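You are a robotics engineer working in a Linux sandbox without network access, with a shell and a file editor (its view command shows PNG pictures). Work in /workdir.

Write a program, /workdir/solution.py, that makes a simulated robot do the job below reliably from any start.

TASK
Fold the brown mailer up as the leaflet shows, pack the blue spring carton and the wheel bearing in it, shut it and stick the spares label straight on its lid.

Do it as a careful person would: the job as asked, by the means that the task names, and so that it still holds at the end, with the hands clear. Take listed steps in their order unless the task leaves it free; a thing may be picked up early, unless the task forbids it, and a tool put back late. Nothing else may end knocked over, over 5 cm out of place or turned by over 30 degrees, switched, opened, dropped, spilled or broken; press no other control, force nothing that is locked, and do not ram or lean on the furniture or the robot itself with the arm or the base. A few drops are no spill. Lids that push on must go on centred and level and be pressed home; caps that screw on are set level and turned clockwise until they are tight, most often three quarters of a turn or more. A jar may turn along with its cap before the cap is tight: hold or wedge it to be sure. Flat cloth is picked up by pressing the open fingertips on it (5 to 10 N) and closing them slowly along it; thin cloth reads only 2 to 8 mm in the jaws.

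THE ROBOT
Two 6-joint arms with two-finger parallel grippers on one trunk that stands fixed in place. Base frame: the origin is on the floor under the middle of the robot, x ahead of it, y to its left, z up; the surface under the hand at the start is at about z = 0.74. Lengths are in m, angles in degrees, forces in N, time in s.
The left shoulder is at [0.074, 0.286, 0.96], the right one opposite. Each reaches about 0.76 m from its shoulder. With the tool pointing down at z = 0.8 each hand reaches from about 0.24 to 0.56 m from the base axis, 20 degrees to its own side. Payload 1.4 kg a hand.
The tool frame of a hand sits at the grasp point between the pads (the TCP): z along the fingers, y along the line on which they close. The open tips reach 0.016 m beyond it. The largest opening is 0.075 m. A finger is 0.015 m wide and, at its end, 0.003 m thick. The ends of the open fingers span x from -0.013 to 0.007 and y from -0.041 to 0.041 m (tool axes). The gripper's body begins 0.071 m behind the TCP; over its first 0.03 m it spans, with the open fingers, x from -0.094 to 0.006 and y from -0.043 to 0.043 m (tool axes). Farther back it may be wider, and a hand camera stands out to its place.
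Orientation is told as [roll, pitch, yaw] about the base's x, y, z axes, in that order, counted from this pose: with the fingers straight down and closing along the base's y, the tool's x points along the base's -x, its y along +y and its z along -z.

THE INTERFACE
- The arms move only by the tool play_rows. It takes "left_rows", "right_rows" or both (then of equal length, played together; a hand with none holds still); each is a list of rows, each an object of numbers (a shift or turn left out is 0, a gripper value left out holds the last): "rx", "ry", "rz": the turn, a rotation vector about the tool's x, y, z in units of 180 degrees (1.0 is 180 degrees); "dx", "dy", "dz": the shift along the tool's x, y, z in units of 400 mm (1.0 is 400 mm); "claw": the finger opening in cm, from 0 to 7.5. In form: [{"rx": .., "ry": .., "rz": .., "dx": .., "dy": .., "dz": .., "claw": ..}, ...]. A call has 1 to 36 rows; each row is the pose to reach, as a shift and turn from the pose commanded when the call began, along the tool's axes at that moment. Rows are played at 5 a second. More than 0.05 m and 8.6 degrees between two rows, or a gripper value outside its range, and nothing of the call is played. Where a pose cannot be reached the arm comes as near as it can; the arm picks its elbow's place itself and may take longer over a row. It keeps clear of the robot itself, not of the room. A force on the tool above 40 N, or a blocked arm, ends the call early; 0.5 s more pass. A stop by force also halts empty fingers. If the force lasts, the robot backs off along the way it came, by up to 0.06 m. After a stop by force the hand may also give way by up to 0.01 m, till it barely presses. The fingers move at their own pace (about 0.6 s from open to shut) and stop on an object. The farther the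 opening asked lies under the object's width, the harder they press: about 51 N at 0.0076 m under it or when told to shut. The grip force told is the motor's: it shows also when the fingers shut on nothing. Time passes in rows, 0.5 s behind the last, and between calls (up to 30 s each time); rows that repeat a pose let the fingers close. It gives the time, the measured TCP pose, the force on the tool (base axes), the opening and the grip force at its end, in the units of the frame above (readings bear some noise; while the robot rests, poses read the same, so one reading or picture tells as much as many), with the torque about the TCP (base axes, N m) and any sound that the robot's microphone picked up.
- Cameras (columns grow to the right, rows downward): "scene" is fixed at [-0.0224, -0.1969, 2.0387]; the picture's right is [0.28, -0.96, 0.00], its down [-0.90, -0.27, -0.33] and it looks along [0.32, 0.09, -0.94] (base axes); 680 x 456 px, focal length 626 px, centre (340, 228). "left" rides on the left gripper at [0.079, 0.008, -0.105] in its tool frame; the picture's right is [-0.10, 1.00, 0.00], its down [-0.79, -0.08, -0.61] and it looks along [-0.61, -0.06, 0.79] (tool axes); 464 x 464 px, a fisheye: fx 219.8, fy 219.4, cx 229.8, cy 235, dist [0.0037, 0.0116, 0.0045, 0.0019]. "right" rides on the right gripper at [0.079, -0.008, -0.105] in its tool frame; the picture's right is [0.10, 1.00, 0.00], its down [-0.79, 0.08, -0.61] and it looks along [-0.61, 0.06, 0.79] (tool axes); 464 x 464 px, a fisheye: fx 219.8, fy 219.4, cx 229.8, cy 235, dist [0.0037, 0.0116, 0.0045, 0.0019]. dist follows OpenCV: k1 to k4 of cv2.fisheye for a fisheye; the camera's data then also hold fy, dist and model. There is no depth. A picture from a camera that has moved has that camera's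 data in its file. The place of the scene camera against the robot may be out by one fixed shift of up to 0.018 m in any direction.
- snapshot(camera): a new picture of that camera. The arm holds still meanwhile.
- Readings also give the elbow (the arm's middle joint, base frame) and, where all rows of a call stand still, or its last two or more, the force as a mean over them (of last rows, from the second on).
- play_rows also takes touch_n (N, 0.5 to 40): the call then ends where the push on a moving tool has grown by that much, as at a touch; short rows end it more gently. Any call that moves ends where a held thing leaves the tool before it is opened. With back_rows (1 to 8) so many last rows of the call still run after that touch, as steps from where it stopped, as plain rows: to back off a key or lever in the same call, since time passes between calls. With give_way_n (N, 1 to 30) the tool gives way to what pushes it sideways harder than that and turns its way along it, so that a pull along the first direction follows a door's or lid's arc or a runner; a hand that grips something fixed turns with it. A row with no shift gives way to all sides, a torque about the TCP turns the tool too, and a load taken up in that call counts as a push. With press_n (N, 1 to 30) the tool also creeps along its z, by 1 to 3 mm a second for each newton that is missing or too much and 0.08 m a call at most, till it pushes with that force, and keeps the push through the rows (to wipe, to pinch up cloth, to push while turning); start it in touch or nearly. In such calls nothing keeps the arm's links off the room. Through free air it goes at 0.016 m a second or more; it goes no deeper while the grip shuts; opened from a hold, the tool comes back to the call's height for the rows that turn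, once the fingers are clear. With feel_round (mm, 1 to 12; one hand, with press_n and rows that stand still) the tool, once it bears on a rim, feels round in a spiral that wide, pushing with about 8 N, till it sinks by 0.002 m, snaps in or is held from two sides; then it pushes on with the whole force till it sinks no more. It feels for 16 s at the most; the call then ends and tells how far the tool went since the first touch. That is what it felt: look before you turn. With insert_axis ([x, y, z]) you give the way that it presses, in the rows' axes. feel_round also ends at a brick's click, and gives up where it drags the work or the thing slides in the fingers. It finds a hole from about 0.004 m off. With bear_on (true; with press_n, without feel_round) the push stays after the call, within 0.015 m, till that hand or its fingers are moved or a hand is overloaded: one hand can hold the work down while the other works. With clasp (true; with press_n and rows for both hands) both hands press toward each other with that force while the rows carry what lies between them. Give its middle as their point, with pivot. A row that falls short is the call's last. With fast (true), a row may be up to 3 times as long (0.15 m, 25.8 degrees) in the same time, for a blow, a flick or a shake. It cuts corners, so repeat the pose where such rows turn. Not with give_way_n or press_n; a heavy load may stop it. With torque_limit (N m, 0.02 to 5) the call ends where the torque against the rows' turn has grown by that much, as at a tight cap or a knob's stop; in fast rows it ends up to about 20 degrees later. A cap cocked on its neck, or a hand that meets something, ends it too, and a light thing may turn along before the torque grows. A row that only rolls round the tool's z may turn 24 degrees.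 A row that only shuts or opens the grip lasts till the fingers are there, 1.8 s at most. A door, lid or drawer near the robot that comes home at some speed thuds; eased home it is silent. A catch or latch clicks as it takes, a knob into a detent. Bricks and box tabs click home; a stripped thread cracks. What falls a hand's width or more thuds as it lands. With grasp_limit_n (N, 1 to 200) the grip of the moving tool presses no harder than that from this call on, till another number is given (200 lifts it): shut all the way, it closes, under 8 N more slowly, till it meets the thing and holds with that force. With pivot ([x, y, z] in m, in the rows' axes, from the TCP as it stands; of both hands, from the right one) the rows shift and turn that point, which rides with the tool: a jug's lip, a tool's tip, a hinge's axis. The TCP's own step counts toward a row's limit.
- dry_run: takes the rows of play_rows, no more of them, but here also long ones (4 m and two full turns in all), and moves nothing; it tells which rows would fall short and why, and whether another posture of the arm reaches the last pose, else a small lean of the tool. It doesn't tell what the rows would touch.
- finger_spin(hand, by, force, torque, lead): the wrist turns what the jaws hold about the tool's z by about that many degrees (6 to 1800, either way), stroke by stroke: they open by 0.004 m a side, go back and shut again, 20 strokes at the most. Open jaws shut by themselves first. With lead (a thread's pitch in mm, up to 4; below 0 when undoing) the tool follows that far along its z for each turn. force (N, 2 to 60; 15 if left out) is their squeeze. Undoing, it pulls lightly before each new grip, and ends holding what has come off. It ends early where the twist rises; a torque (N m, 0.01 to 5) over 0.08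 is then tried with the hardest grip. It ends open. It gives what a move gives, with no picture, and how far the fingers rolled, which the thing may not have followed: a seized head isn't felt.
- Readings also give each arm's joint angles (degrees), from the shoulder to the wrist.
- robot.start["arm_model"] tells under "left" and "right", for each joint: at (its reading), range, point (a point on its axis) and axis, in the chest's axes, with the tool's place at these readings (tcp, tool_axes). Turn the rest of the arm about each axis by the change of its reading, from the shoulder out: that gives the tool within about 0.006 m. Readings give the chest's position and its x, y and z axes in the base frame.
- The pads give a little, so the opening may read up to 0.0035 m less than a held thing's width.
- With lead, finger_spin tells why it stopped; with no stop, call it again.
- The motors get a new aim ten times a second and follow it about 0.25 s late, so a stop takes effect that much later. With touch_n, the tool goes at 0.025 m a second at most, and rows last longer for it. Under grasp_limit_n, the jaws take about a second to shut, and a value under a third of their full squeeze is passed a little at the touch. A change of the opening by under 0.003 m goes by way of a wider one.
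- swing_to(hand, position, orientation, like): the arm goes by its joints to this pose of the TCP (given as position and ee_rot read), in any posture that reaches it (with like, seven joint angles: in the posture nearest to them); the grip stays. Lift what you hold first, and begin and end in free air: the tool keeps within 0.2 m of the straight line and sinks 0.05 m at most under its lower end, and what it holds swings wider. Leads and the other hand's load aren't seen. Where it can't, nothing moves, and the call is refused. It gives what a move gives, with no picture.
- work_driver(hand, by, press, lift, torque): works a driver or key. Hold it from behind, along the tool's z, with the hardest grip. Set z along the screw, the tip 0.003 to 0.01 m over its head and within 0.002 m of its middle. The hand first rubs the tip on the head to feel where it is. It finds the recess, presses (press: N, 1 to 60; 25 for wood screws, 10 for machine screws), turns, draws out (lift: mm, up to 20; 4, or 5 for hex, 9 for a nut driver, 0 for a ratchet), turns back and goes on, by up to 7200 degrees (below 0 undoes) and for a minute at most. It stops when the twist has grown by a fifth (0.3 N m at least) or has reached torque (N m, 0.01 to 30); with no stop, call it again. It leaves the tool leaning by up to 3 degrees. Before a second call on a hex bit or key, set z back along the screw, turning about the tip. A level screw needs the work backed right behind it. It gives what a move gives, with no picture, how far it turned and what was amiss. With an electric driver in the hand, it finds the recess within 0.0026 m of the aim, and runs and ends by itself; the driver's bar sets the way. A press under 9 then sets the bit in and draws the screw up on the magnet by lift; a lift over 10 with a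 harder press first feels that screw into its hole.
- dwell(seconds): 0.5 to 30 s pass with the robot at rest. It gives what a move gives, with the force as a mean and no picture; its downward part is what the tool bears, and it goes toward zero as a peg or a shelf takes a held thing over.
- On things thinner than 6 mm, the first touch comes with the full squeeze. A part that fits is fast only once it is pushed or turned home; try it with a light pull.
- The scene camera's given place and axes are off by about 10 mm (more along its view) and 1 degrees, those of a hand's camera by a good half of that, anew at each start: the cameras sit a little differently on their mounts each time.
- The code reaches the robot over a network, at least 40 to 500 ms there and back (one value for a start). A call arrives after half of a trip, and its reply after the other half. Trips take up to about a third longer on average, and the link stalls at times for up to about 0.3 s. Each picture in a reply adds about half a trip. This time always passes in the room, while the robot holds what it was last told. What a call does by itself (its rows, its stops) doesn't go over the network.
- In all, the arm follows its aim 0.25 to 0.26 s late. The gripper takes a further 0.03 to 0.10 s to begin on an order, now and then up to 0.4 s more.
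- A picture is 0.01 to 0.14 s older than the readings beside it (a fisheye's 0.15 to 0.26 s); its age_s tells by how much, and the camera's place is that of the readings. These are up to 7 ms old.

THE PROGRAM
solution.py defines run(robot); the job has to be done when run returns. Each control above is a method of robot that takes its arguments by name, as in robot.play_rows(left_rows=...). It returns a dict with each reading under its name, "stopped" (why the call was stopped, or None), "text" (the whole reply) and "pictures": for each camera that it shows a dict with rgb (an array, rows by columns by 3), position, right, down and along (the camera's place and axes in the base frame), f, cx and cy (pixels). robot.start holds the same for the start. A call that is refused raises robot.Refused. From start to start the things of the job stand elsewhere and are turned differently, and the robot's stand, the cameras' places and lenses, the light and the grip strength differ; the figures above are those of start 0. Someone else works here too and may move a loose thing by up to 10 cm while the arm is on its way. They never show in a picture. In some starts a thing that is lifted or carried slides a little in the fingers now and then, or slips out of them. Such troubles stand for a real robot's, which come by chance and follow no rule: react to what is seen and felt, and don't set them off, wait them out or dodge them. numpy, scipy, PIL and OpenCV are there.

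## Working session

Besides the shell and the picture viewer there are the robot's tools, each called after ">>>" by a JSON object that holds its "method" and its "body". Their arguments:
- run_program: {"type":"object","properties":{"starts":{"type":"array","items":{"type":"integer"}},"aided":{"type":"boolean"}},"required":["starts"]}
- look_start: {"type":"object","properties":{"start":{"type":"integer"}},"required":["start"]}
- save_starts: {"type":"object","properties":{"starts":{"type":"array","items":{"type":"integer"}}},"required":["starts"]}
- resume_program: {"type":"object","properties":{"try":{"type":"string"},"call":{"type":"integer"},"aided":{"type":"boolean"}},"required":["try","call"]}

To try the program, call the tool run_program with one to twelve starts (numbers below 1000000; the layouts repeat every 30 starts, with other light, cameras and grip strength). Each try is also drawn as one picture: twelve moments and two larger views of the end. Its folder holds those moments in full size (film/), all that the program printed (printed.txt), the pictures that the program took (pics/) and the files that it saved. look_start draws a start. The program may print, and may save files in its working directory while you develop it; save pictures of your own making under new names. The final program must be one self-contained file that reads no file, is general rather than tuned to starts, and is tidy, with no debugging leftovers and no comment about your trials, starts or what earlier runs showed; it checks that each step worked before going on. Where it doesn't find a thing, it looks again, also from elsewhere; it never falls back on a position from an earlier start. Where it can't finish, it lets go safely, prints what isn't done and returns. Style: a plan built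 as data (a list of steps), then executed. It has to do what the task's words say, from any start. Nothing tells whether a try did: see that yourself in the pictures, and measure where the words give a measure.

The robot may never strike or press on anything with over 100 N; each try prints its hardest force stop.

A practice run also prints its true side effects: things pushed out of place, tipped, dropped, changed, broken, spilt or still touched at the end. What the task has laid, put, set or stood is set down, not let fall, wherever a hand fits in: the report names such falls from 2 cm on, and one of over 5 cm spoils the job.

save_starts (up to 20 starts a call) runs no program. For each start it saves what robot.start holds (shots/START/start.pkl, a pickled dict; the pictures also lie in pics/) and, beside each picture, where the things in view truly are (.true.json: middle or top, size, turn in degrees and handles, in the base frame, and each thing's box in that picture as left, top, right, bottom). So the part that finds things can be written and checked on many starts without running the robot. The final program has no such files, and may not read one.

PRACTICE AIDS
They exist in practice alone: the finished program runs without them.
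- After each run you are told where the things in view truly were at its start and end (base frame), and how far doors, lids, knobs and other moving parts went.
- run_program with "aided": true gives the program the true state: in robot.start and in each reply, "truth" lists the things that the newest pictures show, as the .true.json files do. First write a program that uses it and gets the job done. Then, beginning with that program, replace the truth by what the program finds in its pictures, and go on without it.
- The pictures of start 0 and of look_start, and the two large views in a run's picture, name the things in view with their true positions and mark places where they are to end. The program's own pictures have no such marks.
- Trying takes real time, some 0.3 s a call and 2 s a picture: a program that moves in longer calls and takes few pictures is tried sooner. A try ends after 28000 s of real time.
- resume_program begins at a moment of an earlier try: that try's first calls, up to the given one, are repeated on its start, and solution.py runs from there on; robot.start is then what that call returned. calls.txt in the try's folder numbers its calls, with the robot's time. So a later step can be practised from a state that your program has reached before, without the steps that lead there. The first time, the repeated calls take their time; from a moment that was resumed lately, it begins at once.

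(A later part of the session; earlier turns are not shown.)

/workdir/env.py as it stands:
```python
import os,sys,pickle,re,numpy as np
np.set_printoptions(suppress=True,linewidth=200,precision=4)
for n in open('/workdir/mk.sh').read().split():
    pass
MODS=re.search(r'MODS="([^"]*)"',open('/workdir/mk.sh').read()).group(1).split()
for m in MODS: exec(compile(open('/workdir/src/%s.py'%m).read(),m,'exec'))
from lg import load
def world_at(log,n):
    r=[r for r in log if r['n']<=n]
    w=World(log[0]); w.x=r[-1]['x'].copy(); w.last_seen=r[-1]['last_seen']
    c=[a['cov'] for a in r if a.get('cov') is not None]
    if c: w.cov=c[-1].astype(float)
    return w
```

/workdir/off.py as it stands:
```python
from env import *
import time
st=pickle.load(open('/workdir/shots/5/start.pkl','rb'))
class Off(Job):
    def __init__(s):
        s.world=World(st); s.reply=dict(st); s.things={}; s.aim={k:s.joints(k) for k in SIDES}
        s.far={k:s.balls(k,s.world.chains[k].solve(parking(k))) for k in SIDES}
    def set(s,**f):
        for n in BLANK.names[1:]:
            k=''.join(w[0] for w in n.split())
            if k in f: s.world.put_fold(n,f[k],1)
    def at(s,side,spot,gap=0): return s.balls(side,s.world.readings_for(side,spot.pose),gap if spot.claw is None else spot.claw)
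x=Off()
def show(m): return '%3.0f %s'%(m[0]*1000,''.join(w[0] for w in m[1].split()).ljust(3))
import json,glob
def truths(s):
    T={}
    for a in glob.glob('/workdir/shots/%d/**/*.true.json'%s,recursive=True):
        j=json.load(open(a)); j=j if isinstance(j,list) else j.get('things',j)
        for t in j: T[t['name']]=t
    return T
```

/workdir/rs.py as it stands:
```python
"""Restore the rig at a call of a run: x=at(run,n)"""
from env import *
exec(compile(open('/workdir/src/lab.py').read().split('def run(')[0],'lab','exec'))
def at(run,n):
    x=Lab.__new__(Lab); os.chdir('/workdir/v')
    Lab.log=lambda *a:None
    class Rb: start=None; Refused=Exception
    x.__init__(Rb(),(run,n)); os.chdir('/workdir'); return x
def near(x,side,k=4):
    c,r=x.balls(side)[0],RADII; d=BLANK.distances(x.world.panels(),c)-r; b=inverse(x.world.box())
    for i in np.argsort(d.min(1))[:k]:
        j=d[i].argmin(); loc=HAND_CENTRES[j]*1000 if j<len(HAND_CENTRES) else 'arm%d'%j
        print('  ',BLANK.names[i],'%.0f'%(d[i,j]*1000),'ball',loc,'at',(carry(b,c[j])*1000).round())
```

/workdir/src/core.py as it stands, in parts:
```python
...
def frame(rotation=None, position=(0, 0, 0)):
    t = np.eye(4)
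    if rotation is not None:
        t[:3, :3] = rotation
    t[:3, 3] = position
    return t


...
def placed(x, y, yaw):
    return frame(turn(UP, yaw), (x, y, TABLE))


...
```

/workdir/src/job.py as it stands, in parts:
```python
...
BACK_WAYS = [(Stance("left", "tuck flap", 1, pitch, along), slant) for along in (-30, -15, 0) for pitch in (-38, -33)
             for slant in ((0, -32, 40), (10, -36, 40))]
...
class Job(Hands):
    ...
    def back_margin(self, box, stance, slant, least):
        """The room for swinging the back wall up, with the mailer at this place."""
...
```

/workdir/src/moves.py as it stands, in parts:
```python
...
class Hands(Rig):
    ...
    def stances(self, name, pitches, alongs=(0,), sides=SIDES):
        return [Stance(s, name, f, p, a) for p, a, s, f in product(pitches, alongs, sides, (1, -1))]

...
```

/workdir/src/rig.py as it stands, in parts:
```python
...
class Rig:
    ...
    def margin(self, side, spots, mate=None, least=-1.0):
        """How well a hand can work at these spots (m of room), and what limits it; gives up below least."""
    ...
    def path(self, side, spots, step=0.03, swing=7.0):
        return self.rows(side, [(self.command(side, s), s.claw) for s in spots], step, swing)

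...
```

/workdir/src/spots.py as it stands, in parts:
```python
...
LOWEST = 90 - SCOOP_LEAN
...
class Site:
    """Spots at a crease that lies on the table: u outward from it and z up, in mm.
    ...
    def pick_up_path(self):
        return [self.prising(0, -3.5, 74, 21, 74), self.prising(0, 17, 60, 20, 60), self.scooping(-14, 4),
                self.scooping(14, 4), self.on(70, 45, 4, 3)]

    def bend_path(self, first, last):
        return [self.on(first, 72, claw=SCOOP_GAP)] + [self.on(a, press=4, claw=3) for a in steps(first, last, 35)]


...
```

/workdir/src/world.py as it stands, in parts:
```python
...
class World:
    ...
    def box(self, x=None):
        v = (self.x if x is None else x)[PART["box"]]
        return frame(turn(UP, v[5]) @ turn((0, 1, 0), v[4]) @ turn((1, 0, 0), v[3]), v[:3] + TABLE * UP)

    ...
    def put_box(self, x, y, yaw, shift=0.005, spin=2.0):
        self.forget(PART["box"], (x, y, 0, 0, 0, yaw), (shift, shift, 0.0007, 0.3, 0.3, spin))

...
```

>>> {"method": "run_program", "body": {"starts": [0,2,9,21,28,29], "aided": true}}

```text
start 0: the program ran to its end; ended at 29 s after 14 calls; force stops 0; side effects: none; picture: runs/040_start0/film.png
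truly, at the start (base frame, m): brown mailer middle [0.322, -0.147, 0.741], turned -98.0 degrees; blue spring carton middle [0.367, 0.288, 0.749], turned 104.0 degrees; brown mailer inside top [0.326, -0.148, 0.743], turned -98.0 degrees; wheel bearing middle [0.511, 0.111, 0.748], turned -177.0 degrees; spares label middle [0.431, -0.405, 0.815], turned -70.0 degrees; brown mailer right back ear middle [0.391, -0.272, 0.741], turned to 0.0 degrees (shut 90.0, open 0.0); brown mailer right outer wall middle [0.306, -0.269, 0.741], turned to -0.0 degrees (shut 90.0, open 0.0); brown mailer right wall top middle [0.301, -0.301, 0.741], turned to 0.0 degrees (shut 90.0, open 0.0); brown mailer back wall middle [0.407, -0.158, 0.741], turned to -0.0 degrees (shut 90.0, open 0.0); brown mailer right inner wall middle [0.297, -0.334, 0.741], turned to 0.0 degrees (shut 90.0, open 0.0); brown mailer left inner wall middle [0.347, 0.04, 0.741], turned to 0.0 degrees (shut 90.0, open 0.0); brown mailer left front ear middle [0.253, -0.022, 0.741], turned to -0.0 degrees (shut 90.0, open 0.0); brown mailer left wall top middle [0.342, 0.008, 0.741], turned to 0.0 degrees (shut 90.0, open 0.0); brown mailer right lid wing middle [0.478, -0.272, 0.741], turned to 0.0 degrees (shut 90.0, open 0.0); brown mailer right front ear middle [0.223, -0.25, 0.741], turned to -0.0 degrees (shut 90.0, open 0.0); brown mailer left outer wall middle [0.338, -0.025, 0.741], turned to -0.0 degrees (shut 90.0, open 0.0)
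truly, at the end (base frame, m): brown mailer middle [0.322, -0.147, 0.741], turned -98.0 degrees; blue spring carton middle [0.367, 0.288, 0.749], turned 104.0 degrees; brown mailer inside top [0.326, -0.148, 0.743], turned -98.0 degrees; wheel bearing middle [0.511, 0.111, 0.748], turned -177.0 degrees; spares label middle [0.431, -0.405, 0.815], turned -70.0 degrees; label feeder middle [0.466, -0.392, 0.777], turned -70.0 degrees; brown mailer right inner wall middle [0.297, -0.334, 0.741], turned to 0.0 degrees (shut 90.0, open 0.0); brown mailer right wall top middle [0.301, -0.301, 0.741], turned to 0.0 degrees (shut 90.0, open 0.0); brown mailer right outer wall middle [0.306, -0.269, 0.741], turned to -0.0 degrees (shut 90.0, open 0.0); brown mailer right back ear middle [0.391, -0.272, 0.741], turned to 0.0 degrees (shut 90.0, open 0.0); brown mailer right front ear middle [0.223, -0.25, 0.741], turned to -0.0 degrees (shut 90.0, open 0.0); brown mailer right lid wing middle [0.478, -0.272, 0.741], turned to 0.0 degrees (shut 90.0, open 0.0); brown mailer back wall middle [0.407, -0.158, 0.741], turned to -0.0 degrees (shut 90.0, open 0.0); brown mailer lid middle [0.491, -0.169, 0.741], turned to -0.0 degrees (shut 90.0, open 0.0); brown mailer front wall middle [0.237, -0.136, 0.741], turned to 0.0 degrees (shut 90.0, open 0.0)
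truly, parts that move: brown mailer right back ear turns from 90 (shut) to 0 (open) degrees: 0 at the start, 0 to 0 on the way, 0 at the end; brown mailer right outer wall turns from 90 (shut) to 0 (open) degrees: -0 at the start, -0 to -0 on the way, -0 at the end; brown mailer right wall top turns from 90 (shut) to 0 (open) degrees: 0 at the start, 0 to 0 on the way, 0 at the end; brown mailer back wall turns from 90 (shut) to 0 (open) degrees: -0 at the start, -0 to -0 on the way, -0 at the end; brown mailer right inner wall turns from 90 (shut) to 0 (open) degrees: 0 at the start, 0 to 0 on the way, 0 at the end; brown mailer left inner wall turns from 90 (shut) to 0 (open) degrees: 0 at the start, 0 to 0 on the way, 0 at the end; brown mailer left front ear turns from 90 (shut) to 0 (open) degrees: -0 at the start, -0 to -0 on the way, -0 at the end; brown mailer left wall top turns from 90 (shut) to 0 (open) degrees: 0 at the start, 0 to 0 on the way, 0 at the end

start 2: the program ran to its end; ended at 23 s after 14 calls; force stops 0; side effects: none; picture: runs/040_start2/film.png
truly, at the start (base frame, m): brown mailer middle [0.482, -0.135, 0.741], turned -109.0 degrees; blue spring carton middle [0.406, 0.163, 0.749], turned -151.0 degrees; brown mailer inside top [0.486, -0.136, 0.743], turned -109.0 degrees; wheel bearing middle [0.571, 0.121, 0.748], turned -164.0 degrees; spares label middle [0.584, -0.396, 0.815], turned -110.0 degrees; brown mailer right front ear middle [0.365, -0.216, 0.741], turned to -0.0 degrees (shut 90.0, open 0.0); brown mailer right wall top middle [0.432, -0.282, 0.741], turned to 0.0 degrees (shut 90.0, open 0.0); brown mailer right outer wall middle [0.442, -0.251, 0.741], turned to -0.0 degrees (shut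 90.0, open 0.0); brown mailer right inner wall middle [0.421, -0.313, 0.741], turned to 0.0 degrees (shut 90.0, open 0.0); brown mailer front wall middle [0.401, -0.107, 0.741], turned to 0.0 degrees (shut 90.0, open 0.0); brown mailer right back ear middle [0.525, -0.271, 0.741], turned to 0.0 degrees (shut 90.0, open 0.0); brown mailer back wall middle [0.564, -0.163, 0.741], turned to -0.0 degrees (shut 90.0, open 0.0); brown mailer left front ear middle [0.44, 0.001, 0.741], turned to -0.0 degrees (shut 90.0, open 0.0); brown mailer right lid wing middle [0.611, -0.288, 0.741], turned to 0.0 degrees (shut 90.0, open 0.0); brown mailer left outer wall middle [0.522, -0.018, 0.741], turned to -0.0 degrees (shut 90.0, open 0.0); label feeder middle [0.62, -0.409, 0.777], turned -110.0 degrees
truly, at the end (base frame, m): brown mailer middle [0.482, -0.135, 0.741], turned -109.0 degrees; blue spring carton middle [0.406, 0.163, 0.749], turned -151.0 degrees; brown mailer inside top [0.486, -0.136, 0.743], turned -109.0 degrees; wheel bearing middle [0.571, 0.121, 0.748], turned -164.0 degrees; spares label middle [0.584, -0.396, 0.815], turned -110.0 degrees; brown mailer right inner wall middle [0.421, -0.313, 0.741], turned to 0.0 degrees (shut 90.0, open 0.0); brown mailer right wall top middle [0.432, -0.282, 0.741], turned to 0.0 degrees (shut 90.0, open 0.0); brown mailer right outer wall middle [0.442, -0.251, 0.741], turned to -0.0 degrees (shut 90.0, open 0.0); label feeder middle [0.62, -0.409, 0.777], turned -110.0 degrees; brown mailer right front ear middle [0.365, -0.216, 0.741], turned to -0.0 degrees (shut 90.0, open 0.0); brown mailer right back ear middle [0.525, -0.271, 0.741], turned to 0.0 degrees (shut 90.0, open 0.0); brown mailer right lid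 wing middle [0.611, -0.288, 0.741], turned to 0.0 degrees (shut 90.0, open 0.0); brown mailer front wall middle [0.401, -0.107, 0.741], turned to 0.0 degrees (shut 90.0, open 0.0)
truly, parts that move: brown mailer right front ear turns from 90 (shut) to 0 (open) degrees: -0 at the start, -0 to -0 on the way, -0 at the end; brown mailer right wall top turns from 90 (shut) to 0 (open) degrees: 0 at the start, 0 to 0 on the way, 0 at the end; brown mailer right outer wall turns from 90 (shut) to 0 (open) degrees: -0 at the start, -0 to -0 on the way, -0 at the end; brown mailer right inner wall turns from 90 (shut) to 0 (open) degrees: 0 at the start, 0 to 0 on the way, 0 at the end; brown mailer front wall turns from 90 (shut) to 0 (open) degrees: 0 at the start, 0 to 0 on the way, 0 at the end; brown mailer right back ear turns from 90 (shut) to 0 (open) degrees: 0 at the start, 0 to 0 on the way, 0 at the end; brown mailer back wall turns from 90 (shut) to 0 (open) degrees: -0 at the start, -0 to -0 on the way, -0 at the end; brown mailer left front ear turns from 90 (shut) to 0 (open) degrees: -0 at the start, -0 to -0 on the way, -0 at the end

start 9: the program ran to its end; ended at 26 s after 14 calls; force stops 0; side effects: none; picture: runs/040_start9/film.png
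truly, at the start (base frame, m): brown mailer middle [0.329, -0.11, 0.741], turned -37.0 degrees; blue spring carton middle [0.454, 0.275, 0.749], turned -46.0 degrees; brown mailer inside top [0.332, -0.107, 0.743], turned -37.0 degrees; wheel bearing middle [0.304, 0.254, 0.748], turned -67.0 degrees; spares label middle [0.293, -0.425, 0.815], turned -98.0 degrees; brown mailer right front ear middle [0.37, -0.247, 0.741], turned to -0.0 degrees (shut 90.0, open 0.0); brown mailer front wall middle [0.277, -0.178, 0.741], turned to 0.0 degrees (shut 90.0, open 0.0); brown mailer right outer wall middle [0.427, -0.184, 0.741], turned to -0.0 degrees (shut 90.0, open 0.0); brown mailer right wall top middle [0.453, -0.204, 0.741], turned to 0.0 degrees (shut 90.0, open 0.0); brown mailer left back ear middle [0.289, 0.027, 0.741], turned to 0.0 degrees (shut 90.0, open 0.0); brown mailer right inner wall middle [0.479, -0.223, 0.741], turned to 0.0 degrees (shut 90.0, open 0.0); brown mailer left lid wing middle [0.35, 0.089, 0.741], turned to 0.0 degrees (shut 90.0, open 0.0); brown mailer left wall top middle [0.205, -0.016, 0.741], turned to -0.0 degrees (shut 90.0, open 0.0); brown mailer left inner wall middle [0.179, 0.004, 0.741], turned to 0.0 degrees (shut 90.0, open 0.0); brown mailer left outer wall middle [0.231, -0.036, 0.741], turned to -0.0 degrees (shut 90.0, open 0.0); label feeder middle [0.331, -0.43, 0.777], turned -98.0 degrees
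truly, at the end (base frame, m): brown mailer middle [0.329, -0.11, 0.741], turned -37.0 degrees; blue spring carton middle [0.454, 0.275, 0.749], turned -46.0 degrees; brown mailer inside top [0.332, -0.107, 0.743], turned -37.0 degrees; wheel bearing middle [0.304, 0.254, 0.748], turned -67.0 degrees; spares label middle [0.293, -0.425, 0.815], turned -98.0 degrees; label feeder middle [0.331, -0.43, 0.777], turned -98.0 degrees; brown mailer right front ear middle [0.37, -0.247, 0.741], turned to -0.0 degrees (shut 90.0, open 0.0); brown mailer right inner wall middle [0.479, -0.223, 0.741], turned to 0.0 degrees (shut 90.0, open 0.0); brown mailer right wall top middle [0.453, -0.204, 0.741], turned to 0.0 degrees (shut 90.0, open 0.0); brown mailer right outer wall middle [0.427, -0.184, 0.741], turned to -0.0 degrees (shut 90.0, open 0.0); brown mailer front wall middle [0.277, -0.178, 0.741], turned to 0.0 degrees (shut 90.0, open 0.0)
truly, parts that move: brown mailer right front ear turns from 90 (shut) to 0 (open) degrees: -0 at the start, -0 to -0 on the way, -0 at the end; brown mailer front wall turns from 90 (shut) to 0 (open) degrees: 0 at the start, 0 to 0 on the way, 0 at the end; brown mailer right outer wall turns from 90 (shut) to 0 (open) degrees: -0 at the start, -0 to -0 on the way, -0 at the end; brown mailer right wall top turns from 90 (shut) to 0 (open) degrees: 0 at the start, 0 to 0 on the way, 0 at the end; brown mailer left back ear turns from 90 (shut) to 0 (open) degrees: 0 at the start, 0 to 0 on the way, 0 at the end; brown mailer right inner wall turns from 90 (shut) to 0 (open) degrees: 0 at the start, 0 to 0 on the way, 0 at the end; brown mailer left lid wing turns from 90 (shut) to 0 (open) degrees: 0 at the start, 0 to 0 on the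 way, 0 at the end; brown mailer left wall top turns from 90 (shut) to 0 (open) degrees: -0 at the start, -0 to -0 on the way, -0 at the end

start 21: the program ran to its end; ended at 23 s after 14 calls; force stops 0; side effects: none; picture: runs/040_start21/film.png
truly, at the start (base frame, m): brown mailer middle [0.482, 0.005, 0.741], turned 85.0 degrees; blue spring carton middle [0.469, 0.448, 0.749], turned 110.0 degrees; brown mailer inside top [0.478, 0.005, 0.743], turned 85.0 degrees; wheel bearing middle [0.425, 0.223, 0.748], turned 117.0 degrees; spares label middle [0.493, -0.325, 0.815], turned -109.0 degrees; brown mailer left lid wing middle [0.303, -0.085, 0.741], turned to 0.0 degrees (shut 90.0, open 0.0); brown mailer right lid wing middle [0.319, 0.122, 0.741], turned to 0.0 degrees (shut 90.0, open 0.0); brown mailer left back ear middle [0.388, -0.103, 0.741], turned to 0.0 degrees (shut 90.0, open 0.0); brown mailer right back ear middle [0.407, 0.126, 0.741], turned to 0.0 degrees (shut 90.0, open 0.0); brown mailer lid middle [0.312, 0.019, 0.741], turned to -0.0 degrees (shut 90.0, open 0.0); brown mailer right wall top middle [0.494, 0.16, 0.741], turned to 0.0 degrees (shut 90.0, open 0.0); brown mailer right inner wall middle [0.497, 0.193, 0.741], turned to 0.0 degrees (shut 90.0, open 0.0); brown mailer back wall middle [0.396, 0.012, 0.741], turned to -0.0 degrees (shut 90.0, open 0.0); brown mailer right outer wall middle [0.492, 0.128, 0.741], turned to -0.0 degrees (shut 90.0, open 0.0); brown mailer left outer wall middle [0.472, -0.118, 0.741], turned to -0.0 degrees (shut 90.0, open 0.0); brown mailer tuck flap middle [0.232, 0.025, 0.741], turned to -0.0 degrees (shut 90.0, open 0.0)
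truly, at the end (base frame, m): brown mailer middle [0.482, 0.005, 0.741], turned 85.0 degrees; blue spring carton middle [0.469, 0.448, 0.749], turned 110.0 degrees; brown mailer inside top [0.478, 0.005, 0.743], turned 85.0 degrees; wheel bearing middle [0.425, 0.223, 0.748], turned 117.0 degrees; spares label middle [0.493, -0.325, 0.815], turned -109.0 degrees; label feeder middle [0.529, -0.338, 0.777], turned -109.0 degrees; brown mailer left inner wall middle [0.467, -0.182, 0.741], turned to 0.0 degrees (shut 90.0, open 0.0); brown mailer right inner wall middle [0.497, 0.193, 0.741], turned to 0.0 degrees (shut 90.0, open 0.0); brown mailer left wall top middle [0.47, -0.15, 0.741], turned to 0.0 degrees (shut 90.0, open 0.0); brown mailer right lid wing middle [0.319, 0.122, 0.741], turned to 0.0 degrees (shut 90.0, open 0.0); brown mailer right wall top middle [0.494, 0.16, 0.741], turned to 0.0 degrees (shut 90.0, open 0.0); brown mailer right back ear middle [0.407, 0.126, 0.741], turned to 0.0 degrees (shut 90.0, open 0.0); brown mailer left back ear middle [0.388, -0.103, 0.741], turned to 0.0 degrees (shut 90.0, open 0.0)
truly, parts that move: brown mailer left lid wing turns from 90 (shut) to 0 (open) degrees: 0 at the start, 0 to 0 on the way, 0 at the end; brown mailer right lid wing turns from 90 (shut) to 0 (open) degrees: 0 at the start, 0 to 0 on the way, 0 at the end; brown mailer left back ear turns from 90 (shut) to 0 (open) degrees: 0 at the start, 0 to 0 on the way, 0 at the end; brown mailer right back ear turns from 90 (shut) to 0 (open) degrees: 0 at the start, 0 to 0 on the way, 0 at the end; brown mailer lid turns from 90 (shut) to 0 (open) degrees: -0 at the start, -0 to -0 on the way, -0 at the end; brown mailer right wall top turns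 from 90 (shut) to 0 (open) degrees: 0 at the start, 0 to 0 on the way, 0 at the end; brown mailer right inner wall turns from 90 (shut) to 0 (open) degrees: 0 at the start, 0 to 0 on the way, 0 at the end; brown mailer back wall turns from 90 (shut) to 0 (open) degrees: -0 at the start, -0 to -0 on the way, -0 at the end

start 28: the program ran to its end; ended at 28 s after 14 calls; force stops 0; side effects: none; picture: runs/040_start28/film.png
truly, at the start (base frame, m): brown mailer middle [0.475, 0.161, 0.742], turned -90.0 degrees; blue spring carton middle [0.665, 0.534, 0.749], turned 58.0 degrees; brown mailer inside top [0.479, 0.161, 0.743], turned -90.0 degrees; wheel bearing middle [0.574, 0.369, 0.748], turned -132.0 degrees; spares label middle [0.621, -0.205, 0.815], turned -113.0 degrees; brown mailer right front ear middle [0.39, 0.046, 0.742], turned to 0.0 degrees (shut 90.0, open 0.0); brown mailer right inner wall middle [0.474, -0.027, 0.742], turned to 0.0 degrees (shut 90.0, open 0.0); brown mailer right wall top middle [0.474, 0.005, 0.742], turned to 0.0 degrees (shut 90.0, open 0.0); brown mailer right outer wall middle [0.474, 0.038, 0.742], turned to 0.0 degrees (shut 90.0, open 0.0); brown mailer front wall middle [0.389, 0.161, 0.742], turned to 0.0 degrees (shut 90.0, open 0.0); brown mailer right back ear middle [0.559, 0.046, 0.742], turned to -0.0 degrees (shut 90.0, open 0.0); brown mailer left front ear middle [0.39, 0.276, 0.742], turned to -0.0 degrees (shut 90.0, open 0.0); brown mailer back wall middle [0.561, 0.161, 0.742], turned to 0.0 degrees (shut 90.0, open 0.0); brown mailer left inner wall middle [0.475, 0.349, 0.742], turned to 0.0 degrees (shut 90.0, open 0.0); brown mailer left outer wall middle [0.475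, 0.284, 0.742], turned to -0.0 degrees (shut 90.0, open 0.0); brown mailer right lid wing middle [0.646, 0.057, 0.742], turned to 0.0 degrees (shut 90.0, open 0.0)
truly, at the end (base frame, m): brown mailer middle [0.475, 0.161, 0.742], turned -90.0 degrees; blue spring carton middle [0.665, 0.534, 0.749], turned 58.0 degrees; brown mailer inside top [0.479, 0.161, 0.743], turned -90.0 degrees; wheel bearing middle [0.574, 0.369, 0.748], turned -132.0 degrees; spares label middle [0.621, -0.205, 0.815], turned -113.0 degrees; brown mailer left inner wall middle [0.475, 0.349, 0.742], turned to 0.0 degrees (shut 90.0, open 0.0); brown mailer left wall top middle [0.475, 0.317, 0.742], turned to 0.0 degrees (shut 90.0, open 0.0); brown mailer left front ear middle [0.39, 0.276, 0.742], turned to -0.0 degrees (shut 90.0, open 0.0); brown mailer left outer wall middle [0.475, 0.284, 0.742], turned to -0.0 degrees (shut 90.0, open 0.0); brown mailer left back ear middle [0.559, 0.276, 0.742], turned to 0.0 degrees (shut 90.0, open 0.0); brown mailer front wall middle [0.389, 0.161, 0.742], turned to 0.0 degrees (shut 90.0, open 0.0); brown mailer left lid wing middle [0.646, 0.265, 0.742], turned to -0.0 degrees (shut 90.0, open 0.0)
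truly, parts that move: brown mailer right front ear turns from 90 (shut) to 0 (open) degrees: 0 at the start, 0 to 0 on the way, 0 at the end; brown mailer right inner wall turns from 90 (shut) to 0 (open) degrees: 0 at the start, 0 to 0 on the way, 0 at the end; brown mailer right wall top turns from 90 (shut) to 0 (open) degrees: 0 at the start, 0 to 0 on the way, 0 at the end; brown mailer right outer wall turns from 90 (shut) to 0 (open) degrees: 0 at the start, 0 to 0 on the way, 0 at the end; brown mailer front wall turns from 90 (shut) to 0 (open) degrees: 0 at the start, 0 to 0 on the way, 0 at the end; brown mailer right back ear turns from 90 (shut) to 0 (open) degrees: -0 at the start, -0 to -0 on the way, -0 at the end; brown mailer left front ear turns from 90 (shut) to 0 (open) degrees: -0 at the start, -0 to -0 on the way, -0 at the end; brown mailer back wall turns from 90 (shut) to 0 (open) degrees: 0 at the start, 0 to 0 on the way, 0 at the end

start 29: the program ran to its end; ended at 23 s after 14 calls; force stops 0; side effects: none; picture: runs/040_start29/film.png
truly, at the start (base frame, m): brown mailer middle [0.319, 0.033, 0.741], turned -117.0 degrees; blue spring carton middle [0.515, 0.166, 0.749], turned 53.0 degrees; brown mailer inside top [0.323, 0.031, 0.743], turned -117.0 degrees; wheel bearing middle [0.366, 0.274, 0.748], turned 159.0 degrees; spares label middle [0.437, -0.383, 0.815], turned -115.0 degrees; brown mailer right back ear middle [0.342, -0.108, 0.741], turned to 0.0 degrees (shut 90.0, open 0.0); brown mailer right wall top middle [0.248, -0.106, 0.741], turned to 0.0 degrees (shut 90.0, open 0.0); brown mailer right inner wall middle [0.233, -0.134, 0.741], turned to 0.0 degrees (shut 90.0, open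 0.0); brown mailer right outer wall middle [0.263, -0.077, 0.741], turned to -0.0 degrees (shut 90.0, open 0.0); brown mailer left front ear middle [0.296, 0.174, 0.741], turned to -0.0 degrees (shut 90.0, open 0.0); brown mailer right lid wing middle [0.424, -0.138, 0.741], turned to 0.0 degrees (shut 90.0, open 0.0); brown mailer left outer wall middle [0.375, 0.142, 0.741], turned to -0.0 degrees (shut 90.0, open 0.0); brown mailer front wall middle [0.243, 0.072, 0.741], turned to 0.0 degrees (shut 90.0, open 0.0); brown mailer left wall top middle [0.39, 0.171, 0.741], turned to 0.0 degrees (shut 90.0, open 0.0); brown mailer right front ear middle [0.191, -0.03, 0.741], turned to -0.0 degrees (shut 90.0, open 0.0); brown mailer back wall middle [0.396, -0.007, 0.741], turned to -0.0 degrees (shut 90.0, open 0.0)
truly, at the end (base frame, m): brown mailer middle [0.319, 0.033, 0.741], turned -117.0 degrees; blue spring carton middle [0.515, 0.166, 0.749], turned 53.0 degrees; brown mailer inside top [0.323, 0.031, 0.743], turned -117.0 degrees; wheel bearing middle [0.366, 0.274, 0.748], turned 159.0 degrees; spares label middle [0.437, -0.383, 0.815], turned -115.0 degrees; label feeder middle [0.471, -0.399, 0.777], turned -115.0 degrees; brown mailer left inner wall middle [0.405, 0.2, 0.741], turned to 0.0 degrees (shut 90.0, open 0.0); brown mailer left front ear middle [0.296, 0.174, 0.741], turned to -0.0 degrees (shut 90.0, open 0.0); brown mailer left wall top middle [0.39, 0.171, 0.741], turned to 0.0 degrees (shut 90.0, open 0.0); brown mailer left outer wall middle [0.375, 0.142, 0.741], turned to -0.0 degrees (shut 90.0, open 0.0); brown mailer right lid wing middle [0.424, -0.138, 0.741], turned to 0.0 degrees (shut 90.0, open 0.0); brown mailer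 right inner wall middle [0.233, -0.134, 0.741], turned to 0.0 degrees (shut 90.0, open 0.0); brown mailer right back ear middle [0.342, -0.108, 0.741], turned to 0.0 degrees (shut 90.0, open 0.0)
truly, parts that move: brown mailer right back ear turns from 90 (shut) to 0 (open) degrees: 0 at the start, 0 to 0 on the way, 0 at the end; brown mailer right wall top turns from 90 (shut) to 0 (open) degrees: 0 at the start, 0 to 0 on the way, 0 at the end; brown mailer right inner wall turns from 90 (shut) to 0 (open) degrees: 0 at the start, 0 to 0 on the way, 0 at the end; brown mailer right outer wall turns from 90 (shut) to 0 (open) degrees: -0 at the start, -0 to -0 on the way, -0 at the end; brown mailer left front ear turns from 90 (shut) to 0 (open) degrees: -0 at the start, -0 to -0 on the way, -0 at the end; brown mailer right lid wing turns from 90 (shut) to 0 (open) degrees: 0 at the start, 0 to 0 on the way, 0 at the end; brown mailer left outer wall turns from 90 (shut) to 0 (open) degrees: -0 at the start, -0 to -0 on the way, -0 at the end; brown mailer front wall turns from 90 (shut) to 0 (open) degrees: 0 at the start, 0 to 0 on the way, 0 at the end
```

```bash
cd /workdir; for s in 0 2 9 21 28 29; do echo "== $s"; cat runs/040_start$s/notes.txt; done; cat ov.py
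```

```text
== 0
5 look l 265 0.98 3 [5 -3 -3] dbox -14 -3 0.0
7 look l 149 0.96 2 [1 1 1] dbox -13 -2 -0.1
10 look r 267 0.96 4 [3 -11 2] dbox -5 3 0.5
12 look r 160 0.97 3 [1 -2 1] dbox -3 4 0.7
14 look s 276 1.00 0 dbox -3 3 0.6
== 2
5 look l 264 1.00 2 [-6 8 -6] dbox 1 -0 0.4
7 look l 223 1.00 9 [2 10 6] dbox 3 -4 0.4
10 look r 243 0.96 4 [2 5 0] dbox -3 -4 -0.5
12 look r 214 0.96 2 [0 -2 -1] dbox -4 -5 -0.5
14 look s 290 1.00 0 dbox -4 -5 -0.6
== 9
5 look l 225 1.00 1 [3 3 0] dbox -0 5 -0.9
7 look l 173 0.99 4 [3 -1 1] dbox -2 -0 -0.4
10 look r 218 0.95 2 [2 -8 -2] dbox -4 -1 -0.8
12 look r 171 0.99 5 [-1 2 -2] dbox -8 -6 -0.9
14 look s 247 0.92 0 dbox -8 -5 -1.0
== 21
5 look l 218 1.00 4 [-23 -6 4] dbox 12 -1 -0.2
7 look l 155 0.98 0 [0 0 0] dbox 13 1 -0.2
10 look r 200 0.99 5 [5 -9 2] dbox 10 -5 0.1
12 look r 174 0.98 1 [-1 1 0] dbox 10 -5 0.1
14 look s 220 0.98 0 dbox 10 -4 0.3
== 28
5 look l 261 1.00 4 [-12 -5 2] dbox -3 14 0.7
7 look l 209 1.00 3 [2 0 0] dbox -6 10 1.1
10 look r 254 0.96 1 [-6 -2 -4] dbox -7 5 0.8
12 look r 194 0.97 1 [-1 1 2] dbox -6 5 0.9
14 look s 291 1.00 0 dbox -6 6 0.9
== 29
5 look l 245 1.00 5 [-17 -12 4] dbox 12 11 -1.2
7 look l 181 0.99 1 [1 0 -1] dbox 8 11 -1.2
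10 look r 244 1.00 5 [-7 4 -1] dbox 3 4 -1.8
12 look r 164 0.98 2 [0 0 -1] dbox 3 2 -1.7
14 look s 277 0.99 1 dbox 1 3 -1.3
"""Overlay: python ov.py run n [n...] -> v/a.png ; n = note number of the look"""
from rs import *
import sys
def pics(run):
    out={}; f=open('/workdir/runs/%s/log.pkl'%run,'rb')
    while True:
        try: d=pickle.load(f)
        except EOFError: break
        if d['what']=='snapshot': out[d['n']]=d
    return out
def overlay(w,sh,x=None,k=1.5,fit=None,e=None):
    im=cv2.resize(sh.rgb[...,::-1].copy(),None,fx=k,fy=k,interpolation=cv2.INTER_CUBIC); x=w.x if x is None else x
    P=w.panels(x); cam=w.camera(sh,x); pts=BLANK.rim(P); loc=carry(inverse(cam),pts); px=sh.pixels(loc)
    for p,z in zip(px,loc[:,2]):
        if z>0 or sh.dist is not None: cv2.circle(im,tuple(((p+.5)*k).astype(int)),0,(255,0,0),-1)
    if e is not None:
        for p,f in zip(e.pixels,fit): cv2.circle(im,tuple(((p+.5)*k).astype(int)),1,(0,255,0) if f else (0,0,255),-1)
    return im
if __name__=='__main__':
    run=sys.argv[1]; D=pics(run); ims=[]
    for n in map(int,sys.argv[2:]):
        x=at(run,n-1); cam=list(D[n]['pictures'])[0]; sh=Shot(D[n]['pictures'][cam],cam,x.world); x.world.arrive(sh)
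        v,cov,e,fit=follow_edges(x.world,sh); print(n,cam,fit.sum(),len(fit)); ims.append(overlay(x.world,sh,v,696/sh.rgb.shape[0],fit,e))
    cv2.imwrite('/workdir/v/a.png',np.hstack(ims))
```

```bash
cd /workdir && cat > v/t17.py <<'E'
import sys; sys.path.insert(0,'/workdir')
from off import *
x.world.put_box(.4,.1,0)
t0=time.time()
print('tuck pick-up; rows: flap-edge x ; cols: flap-edge y', np.arange(.1,.56,.05))
for yaw in (-50,-35,-20,-5,10,25):
    print('yaw',yaw)
    for ex in (.35,.40,.45,.50,.55,.60):
        o=[]
        for ey in np.arange(.1,.56,.05):
            b=placed(ex,ey,yaw)@frame(None,(0,-.279,0))
            m=max(x.margin('left',Site(b,s).pick_up_path(),None,0) for s in x.stances('tuck flap',(-15,-25,-5),(0,),['left']))
            o.append('%3.0f'%(m[0]*1000) if m[0]>0 else '  .')
        print(' %.2f'%ex,''.join(o))
print(time.time()-t0)
E
python v/t17.py
```

```text
tuck pick-up; rows: flap-edge x ; cols: flap-edge y [0.1  0.15 0.2  0.25 0.3  0.35 0.4  0.45 0.5  0.55]
yaw -50
 0.35  23 19 17 14  4  .  .  .  .  .
 0.40  24 16 15 12  .  .  .  .  .  .
 0.45   7  9  .  .  .  .  .  .  .  .
 0.50   .  .  .  .  .  .  .  .  .  .
 0.55   .  .  .  .  .  .  .  .  .  .
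 0.60   .  .  .  .  .  .  .  .  .  .
yaw -35
 0.35  33 37 37 24 10  4  .  .  .  .
 0.40  30 26 28 26 16  8  .  .  .  .
 0.45  18 22 18 12 10  .  .  .  .  .
 0.50   2  5  6  .  .  .  .  .  .  .
 0.55   .  .  .  .  .  .  .  .  .  .
 0.60   .  .  .  .  .  .  .  .  .  .
yaw -20
 0.35  29 34 38 40 35 17  8  .  .  .
 0.40  26 30 34 36 29 22 14  .  .  .
 0.45  22 26 29 24 24 12  4  .  .  .
 0.50   9 13 16  8  8  2  .  .  .  .
 0.55   .  .  .  2  .  .  .  .  .  .
 0.60   .  .  .  .  .  .  .  .  .  .
yaw -5
 0.35  25 30 34 37 40 40 22 19  .  .
 0.40  22 26 30 33 35 31 27 13  5  .
 0.45  13 22 25 28 30 24 23  9  .  .
 0.50   5  8 20 18 17 16  7  .  .  .
 0.55   .  .  6  9  .  1  .  .  .  .
 0.60   .  .  .  .  .  .  .  .  .  .
yaw 10
 0.35  21 26 30 33 36 38 39 30 27  7
 0.40  18 22 26 29 32 33 34 26 23  9
 0.45   6 18 21 24 26 28 29 21  8  .
 0.50   .  5  8 17 21 22 15  6  3  .
 0.55   .  .  .  5  6  8  3  .  .  .
 0.60   .  .  .  .  .  .  .  .  .  .
yaw 25
 0.35  18 22 26 29 32 34 36 36 35 25
 0.40  15 18 22 25 28 30 31 31 30 21
 0.45   3  7 17 20 23 24 25 25 16 12
 0.50   .  .  5  7  8 14 16 13 10  .
 0.55   .  .  .  .  .  4  4  4  .  .
 0.60   .  .  .  .  .  .  .  .  .  .
5.747729063034058
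```

```bash
cd /workdir && cat > v/t18.py <<'E'
import sys; sys.path.insert(0,'/workdir')
from off import *
ys=(.06,.09,.12,.15,.18,.21)
print('A: front pick-up/front bend/back; cols y',ys)
for yaw in (-35,-27,-20,-12,-4):
    print('yaw',yaw)
    for bx in (.34,.37,.40,.43,.46):
        o=[]
        for by in ys:
            x.world.put_box(bx,by,yaw); b=x.world.box(); x.set(tf=38,fw=0)
            m1=max(x.margin(s.side,Site(b,s).pick_up_path(),None,0) for s in x.stances('front wall',(-15,-25,-5),(35,-35)))
            m2=max(x.margin(s.side,Site(b,s).bend_path(LOWEST,148),None,0) for s in x.stances('front wall',(-25,-15,-32),(0,30,-30)))
            m3=max(x.back_margin(b,*w,0) for w in BACK_WAYS)
            o.append('/'.join('%2.0f'%(m[0]*1000) if m[0]>0 else ' .' for m in (m1,m2,m3)))
        print(' %.2f'%bx,'  '.join(o))
E
python v/t18.py
```

```text
A: front pick-up/front bend/back; cols y (0.06, 0.09, 0.12, 0.15, 0.18, 0.21)
yaw -35
 0.34  4/ ./ .  10/ ./ .  10/ ./ .   ./ ./ .   ./ ./ .   ./ ./ .
 0.37 13/ 8/ .  11/11/ .  11/11/ .  19/11/ .  19/11/ .  19/11/ .
 0.40 13/25/ .  13/25/ .  20/27/ .  28/27/ .  31/27/ .  32/27/ .
 0.43 14/25/ .  15/27/ .  22/27/ .  22/27/ .  27/27/ .  28/27/ .
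 0.46 19/25/ .  20/27/ .  29/27/ .  31/27/ .  31/27/ .  32/25/ .
yaw -27
 0.34 11/ ./ .  13/ ./ .  10/ ./ .   2/ ./ .  11/ ./ .  11/ ./ .
 0.37 14/14/ .  12/22/ .  14/22/ .  24/27/ .  26/27/ .  35/27/ .
 0.40 13/22/14   8/25/12   8/27/ .  22/27/ .  23/27/ .  32/27/ .
 0.43 11/25/18  17/25/ 1  24/27/ .  26/27/ .  35/27/ .  36/27/ .
 0.46  6/22/ .   9/25/ .  22/27/ .  23/27/ .  32/27/ .  33/27/ .
yaw -20
 0.34 17/ 3/ .  14/ 5/ .   7/ 7/ .  14/13/ .  18/16/ .  20/16/ .
 0.37 15/ 5/ 4   8/14/ 7   8/25/ 7  12/25/ 7  24/27/ 4  27/27/ .
 0.40 15/10/14  12/22/14   9/25/14  13/25/14  22/27/ 1  26/27/ .
 0.43 13/20/18   8/22/18  11/25/18  24/26/ 7  27/27/ .  32/27/ .
 0.46  5/13/18   6/22/18   9/25/ 8  22/25/ .  24/27/ .  28/27/ .
yaw -12
 0.34 17/ ./ .  14/ ./ .   6/14/ .  11/20/ .  10/25/ .  27/25/ .
 0.37 18/ ./ .  15/ 4/ .   9/21/14   9/24/14  11/25/14  24/27/14
 0.40 16/ ./ .  13/10/ .   5/22/18   5/25/18  19/25/14  28/27/ .
 0.43 15/ ./ .   6/ 6/ 4   6/22/18  11/25/14  16/25/ .  26/27/ .
 0.46  6/ ./ .   ./ ./ 5   ./22/ 9   8/25/ .  11/25/ .  24/27/ .
yaw -4
 0.34 18/ ./ .  13/ ./ .   6/ ./ .   2/14/ .  12/16/ 7  13/25/10
 0.37 20/ ./ .  17/ ./ .  11/ ./ .   5/17/ 1  10/22/14  11/25/ 1
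 0.40 18/ ./ .  15/ ./ .   6/ ./ .   ./19/ 5   5/22/ 1  10/25/ .
 0.43 16/ ./ .   6/ ./ .   ./ ./ .   ./19/ .  11/22/ .  12/25/ .
 0.46  6/ ./ .   4/ ./ .   ./ ./ .   ./11/ .   8/22/ .  10/25/ .
```

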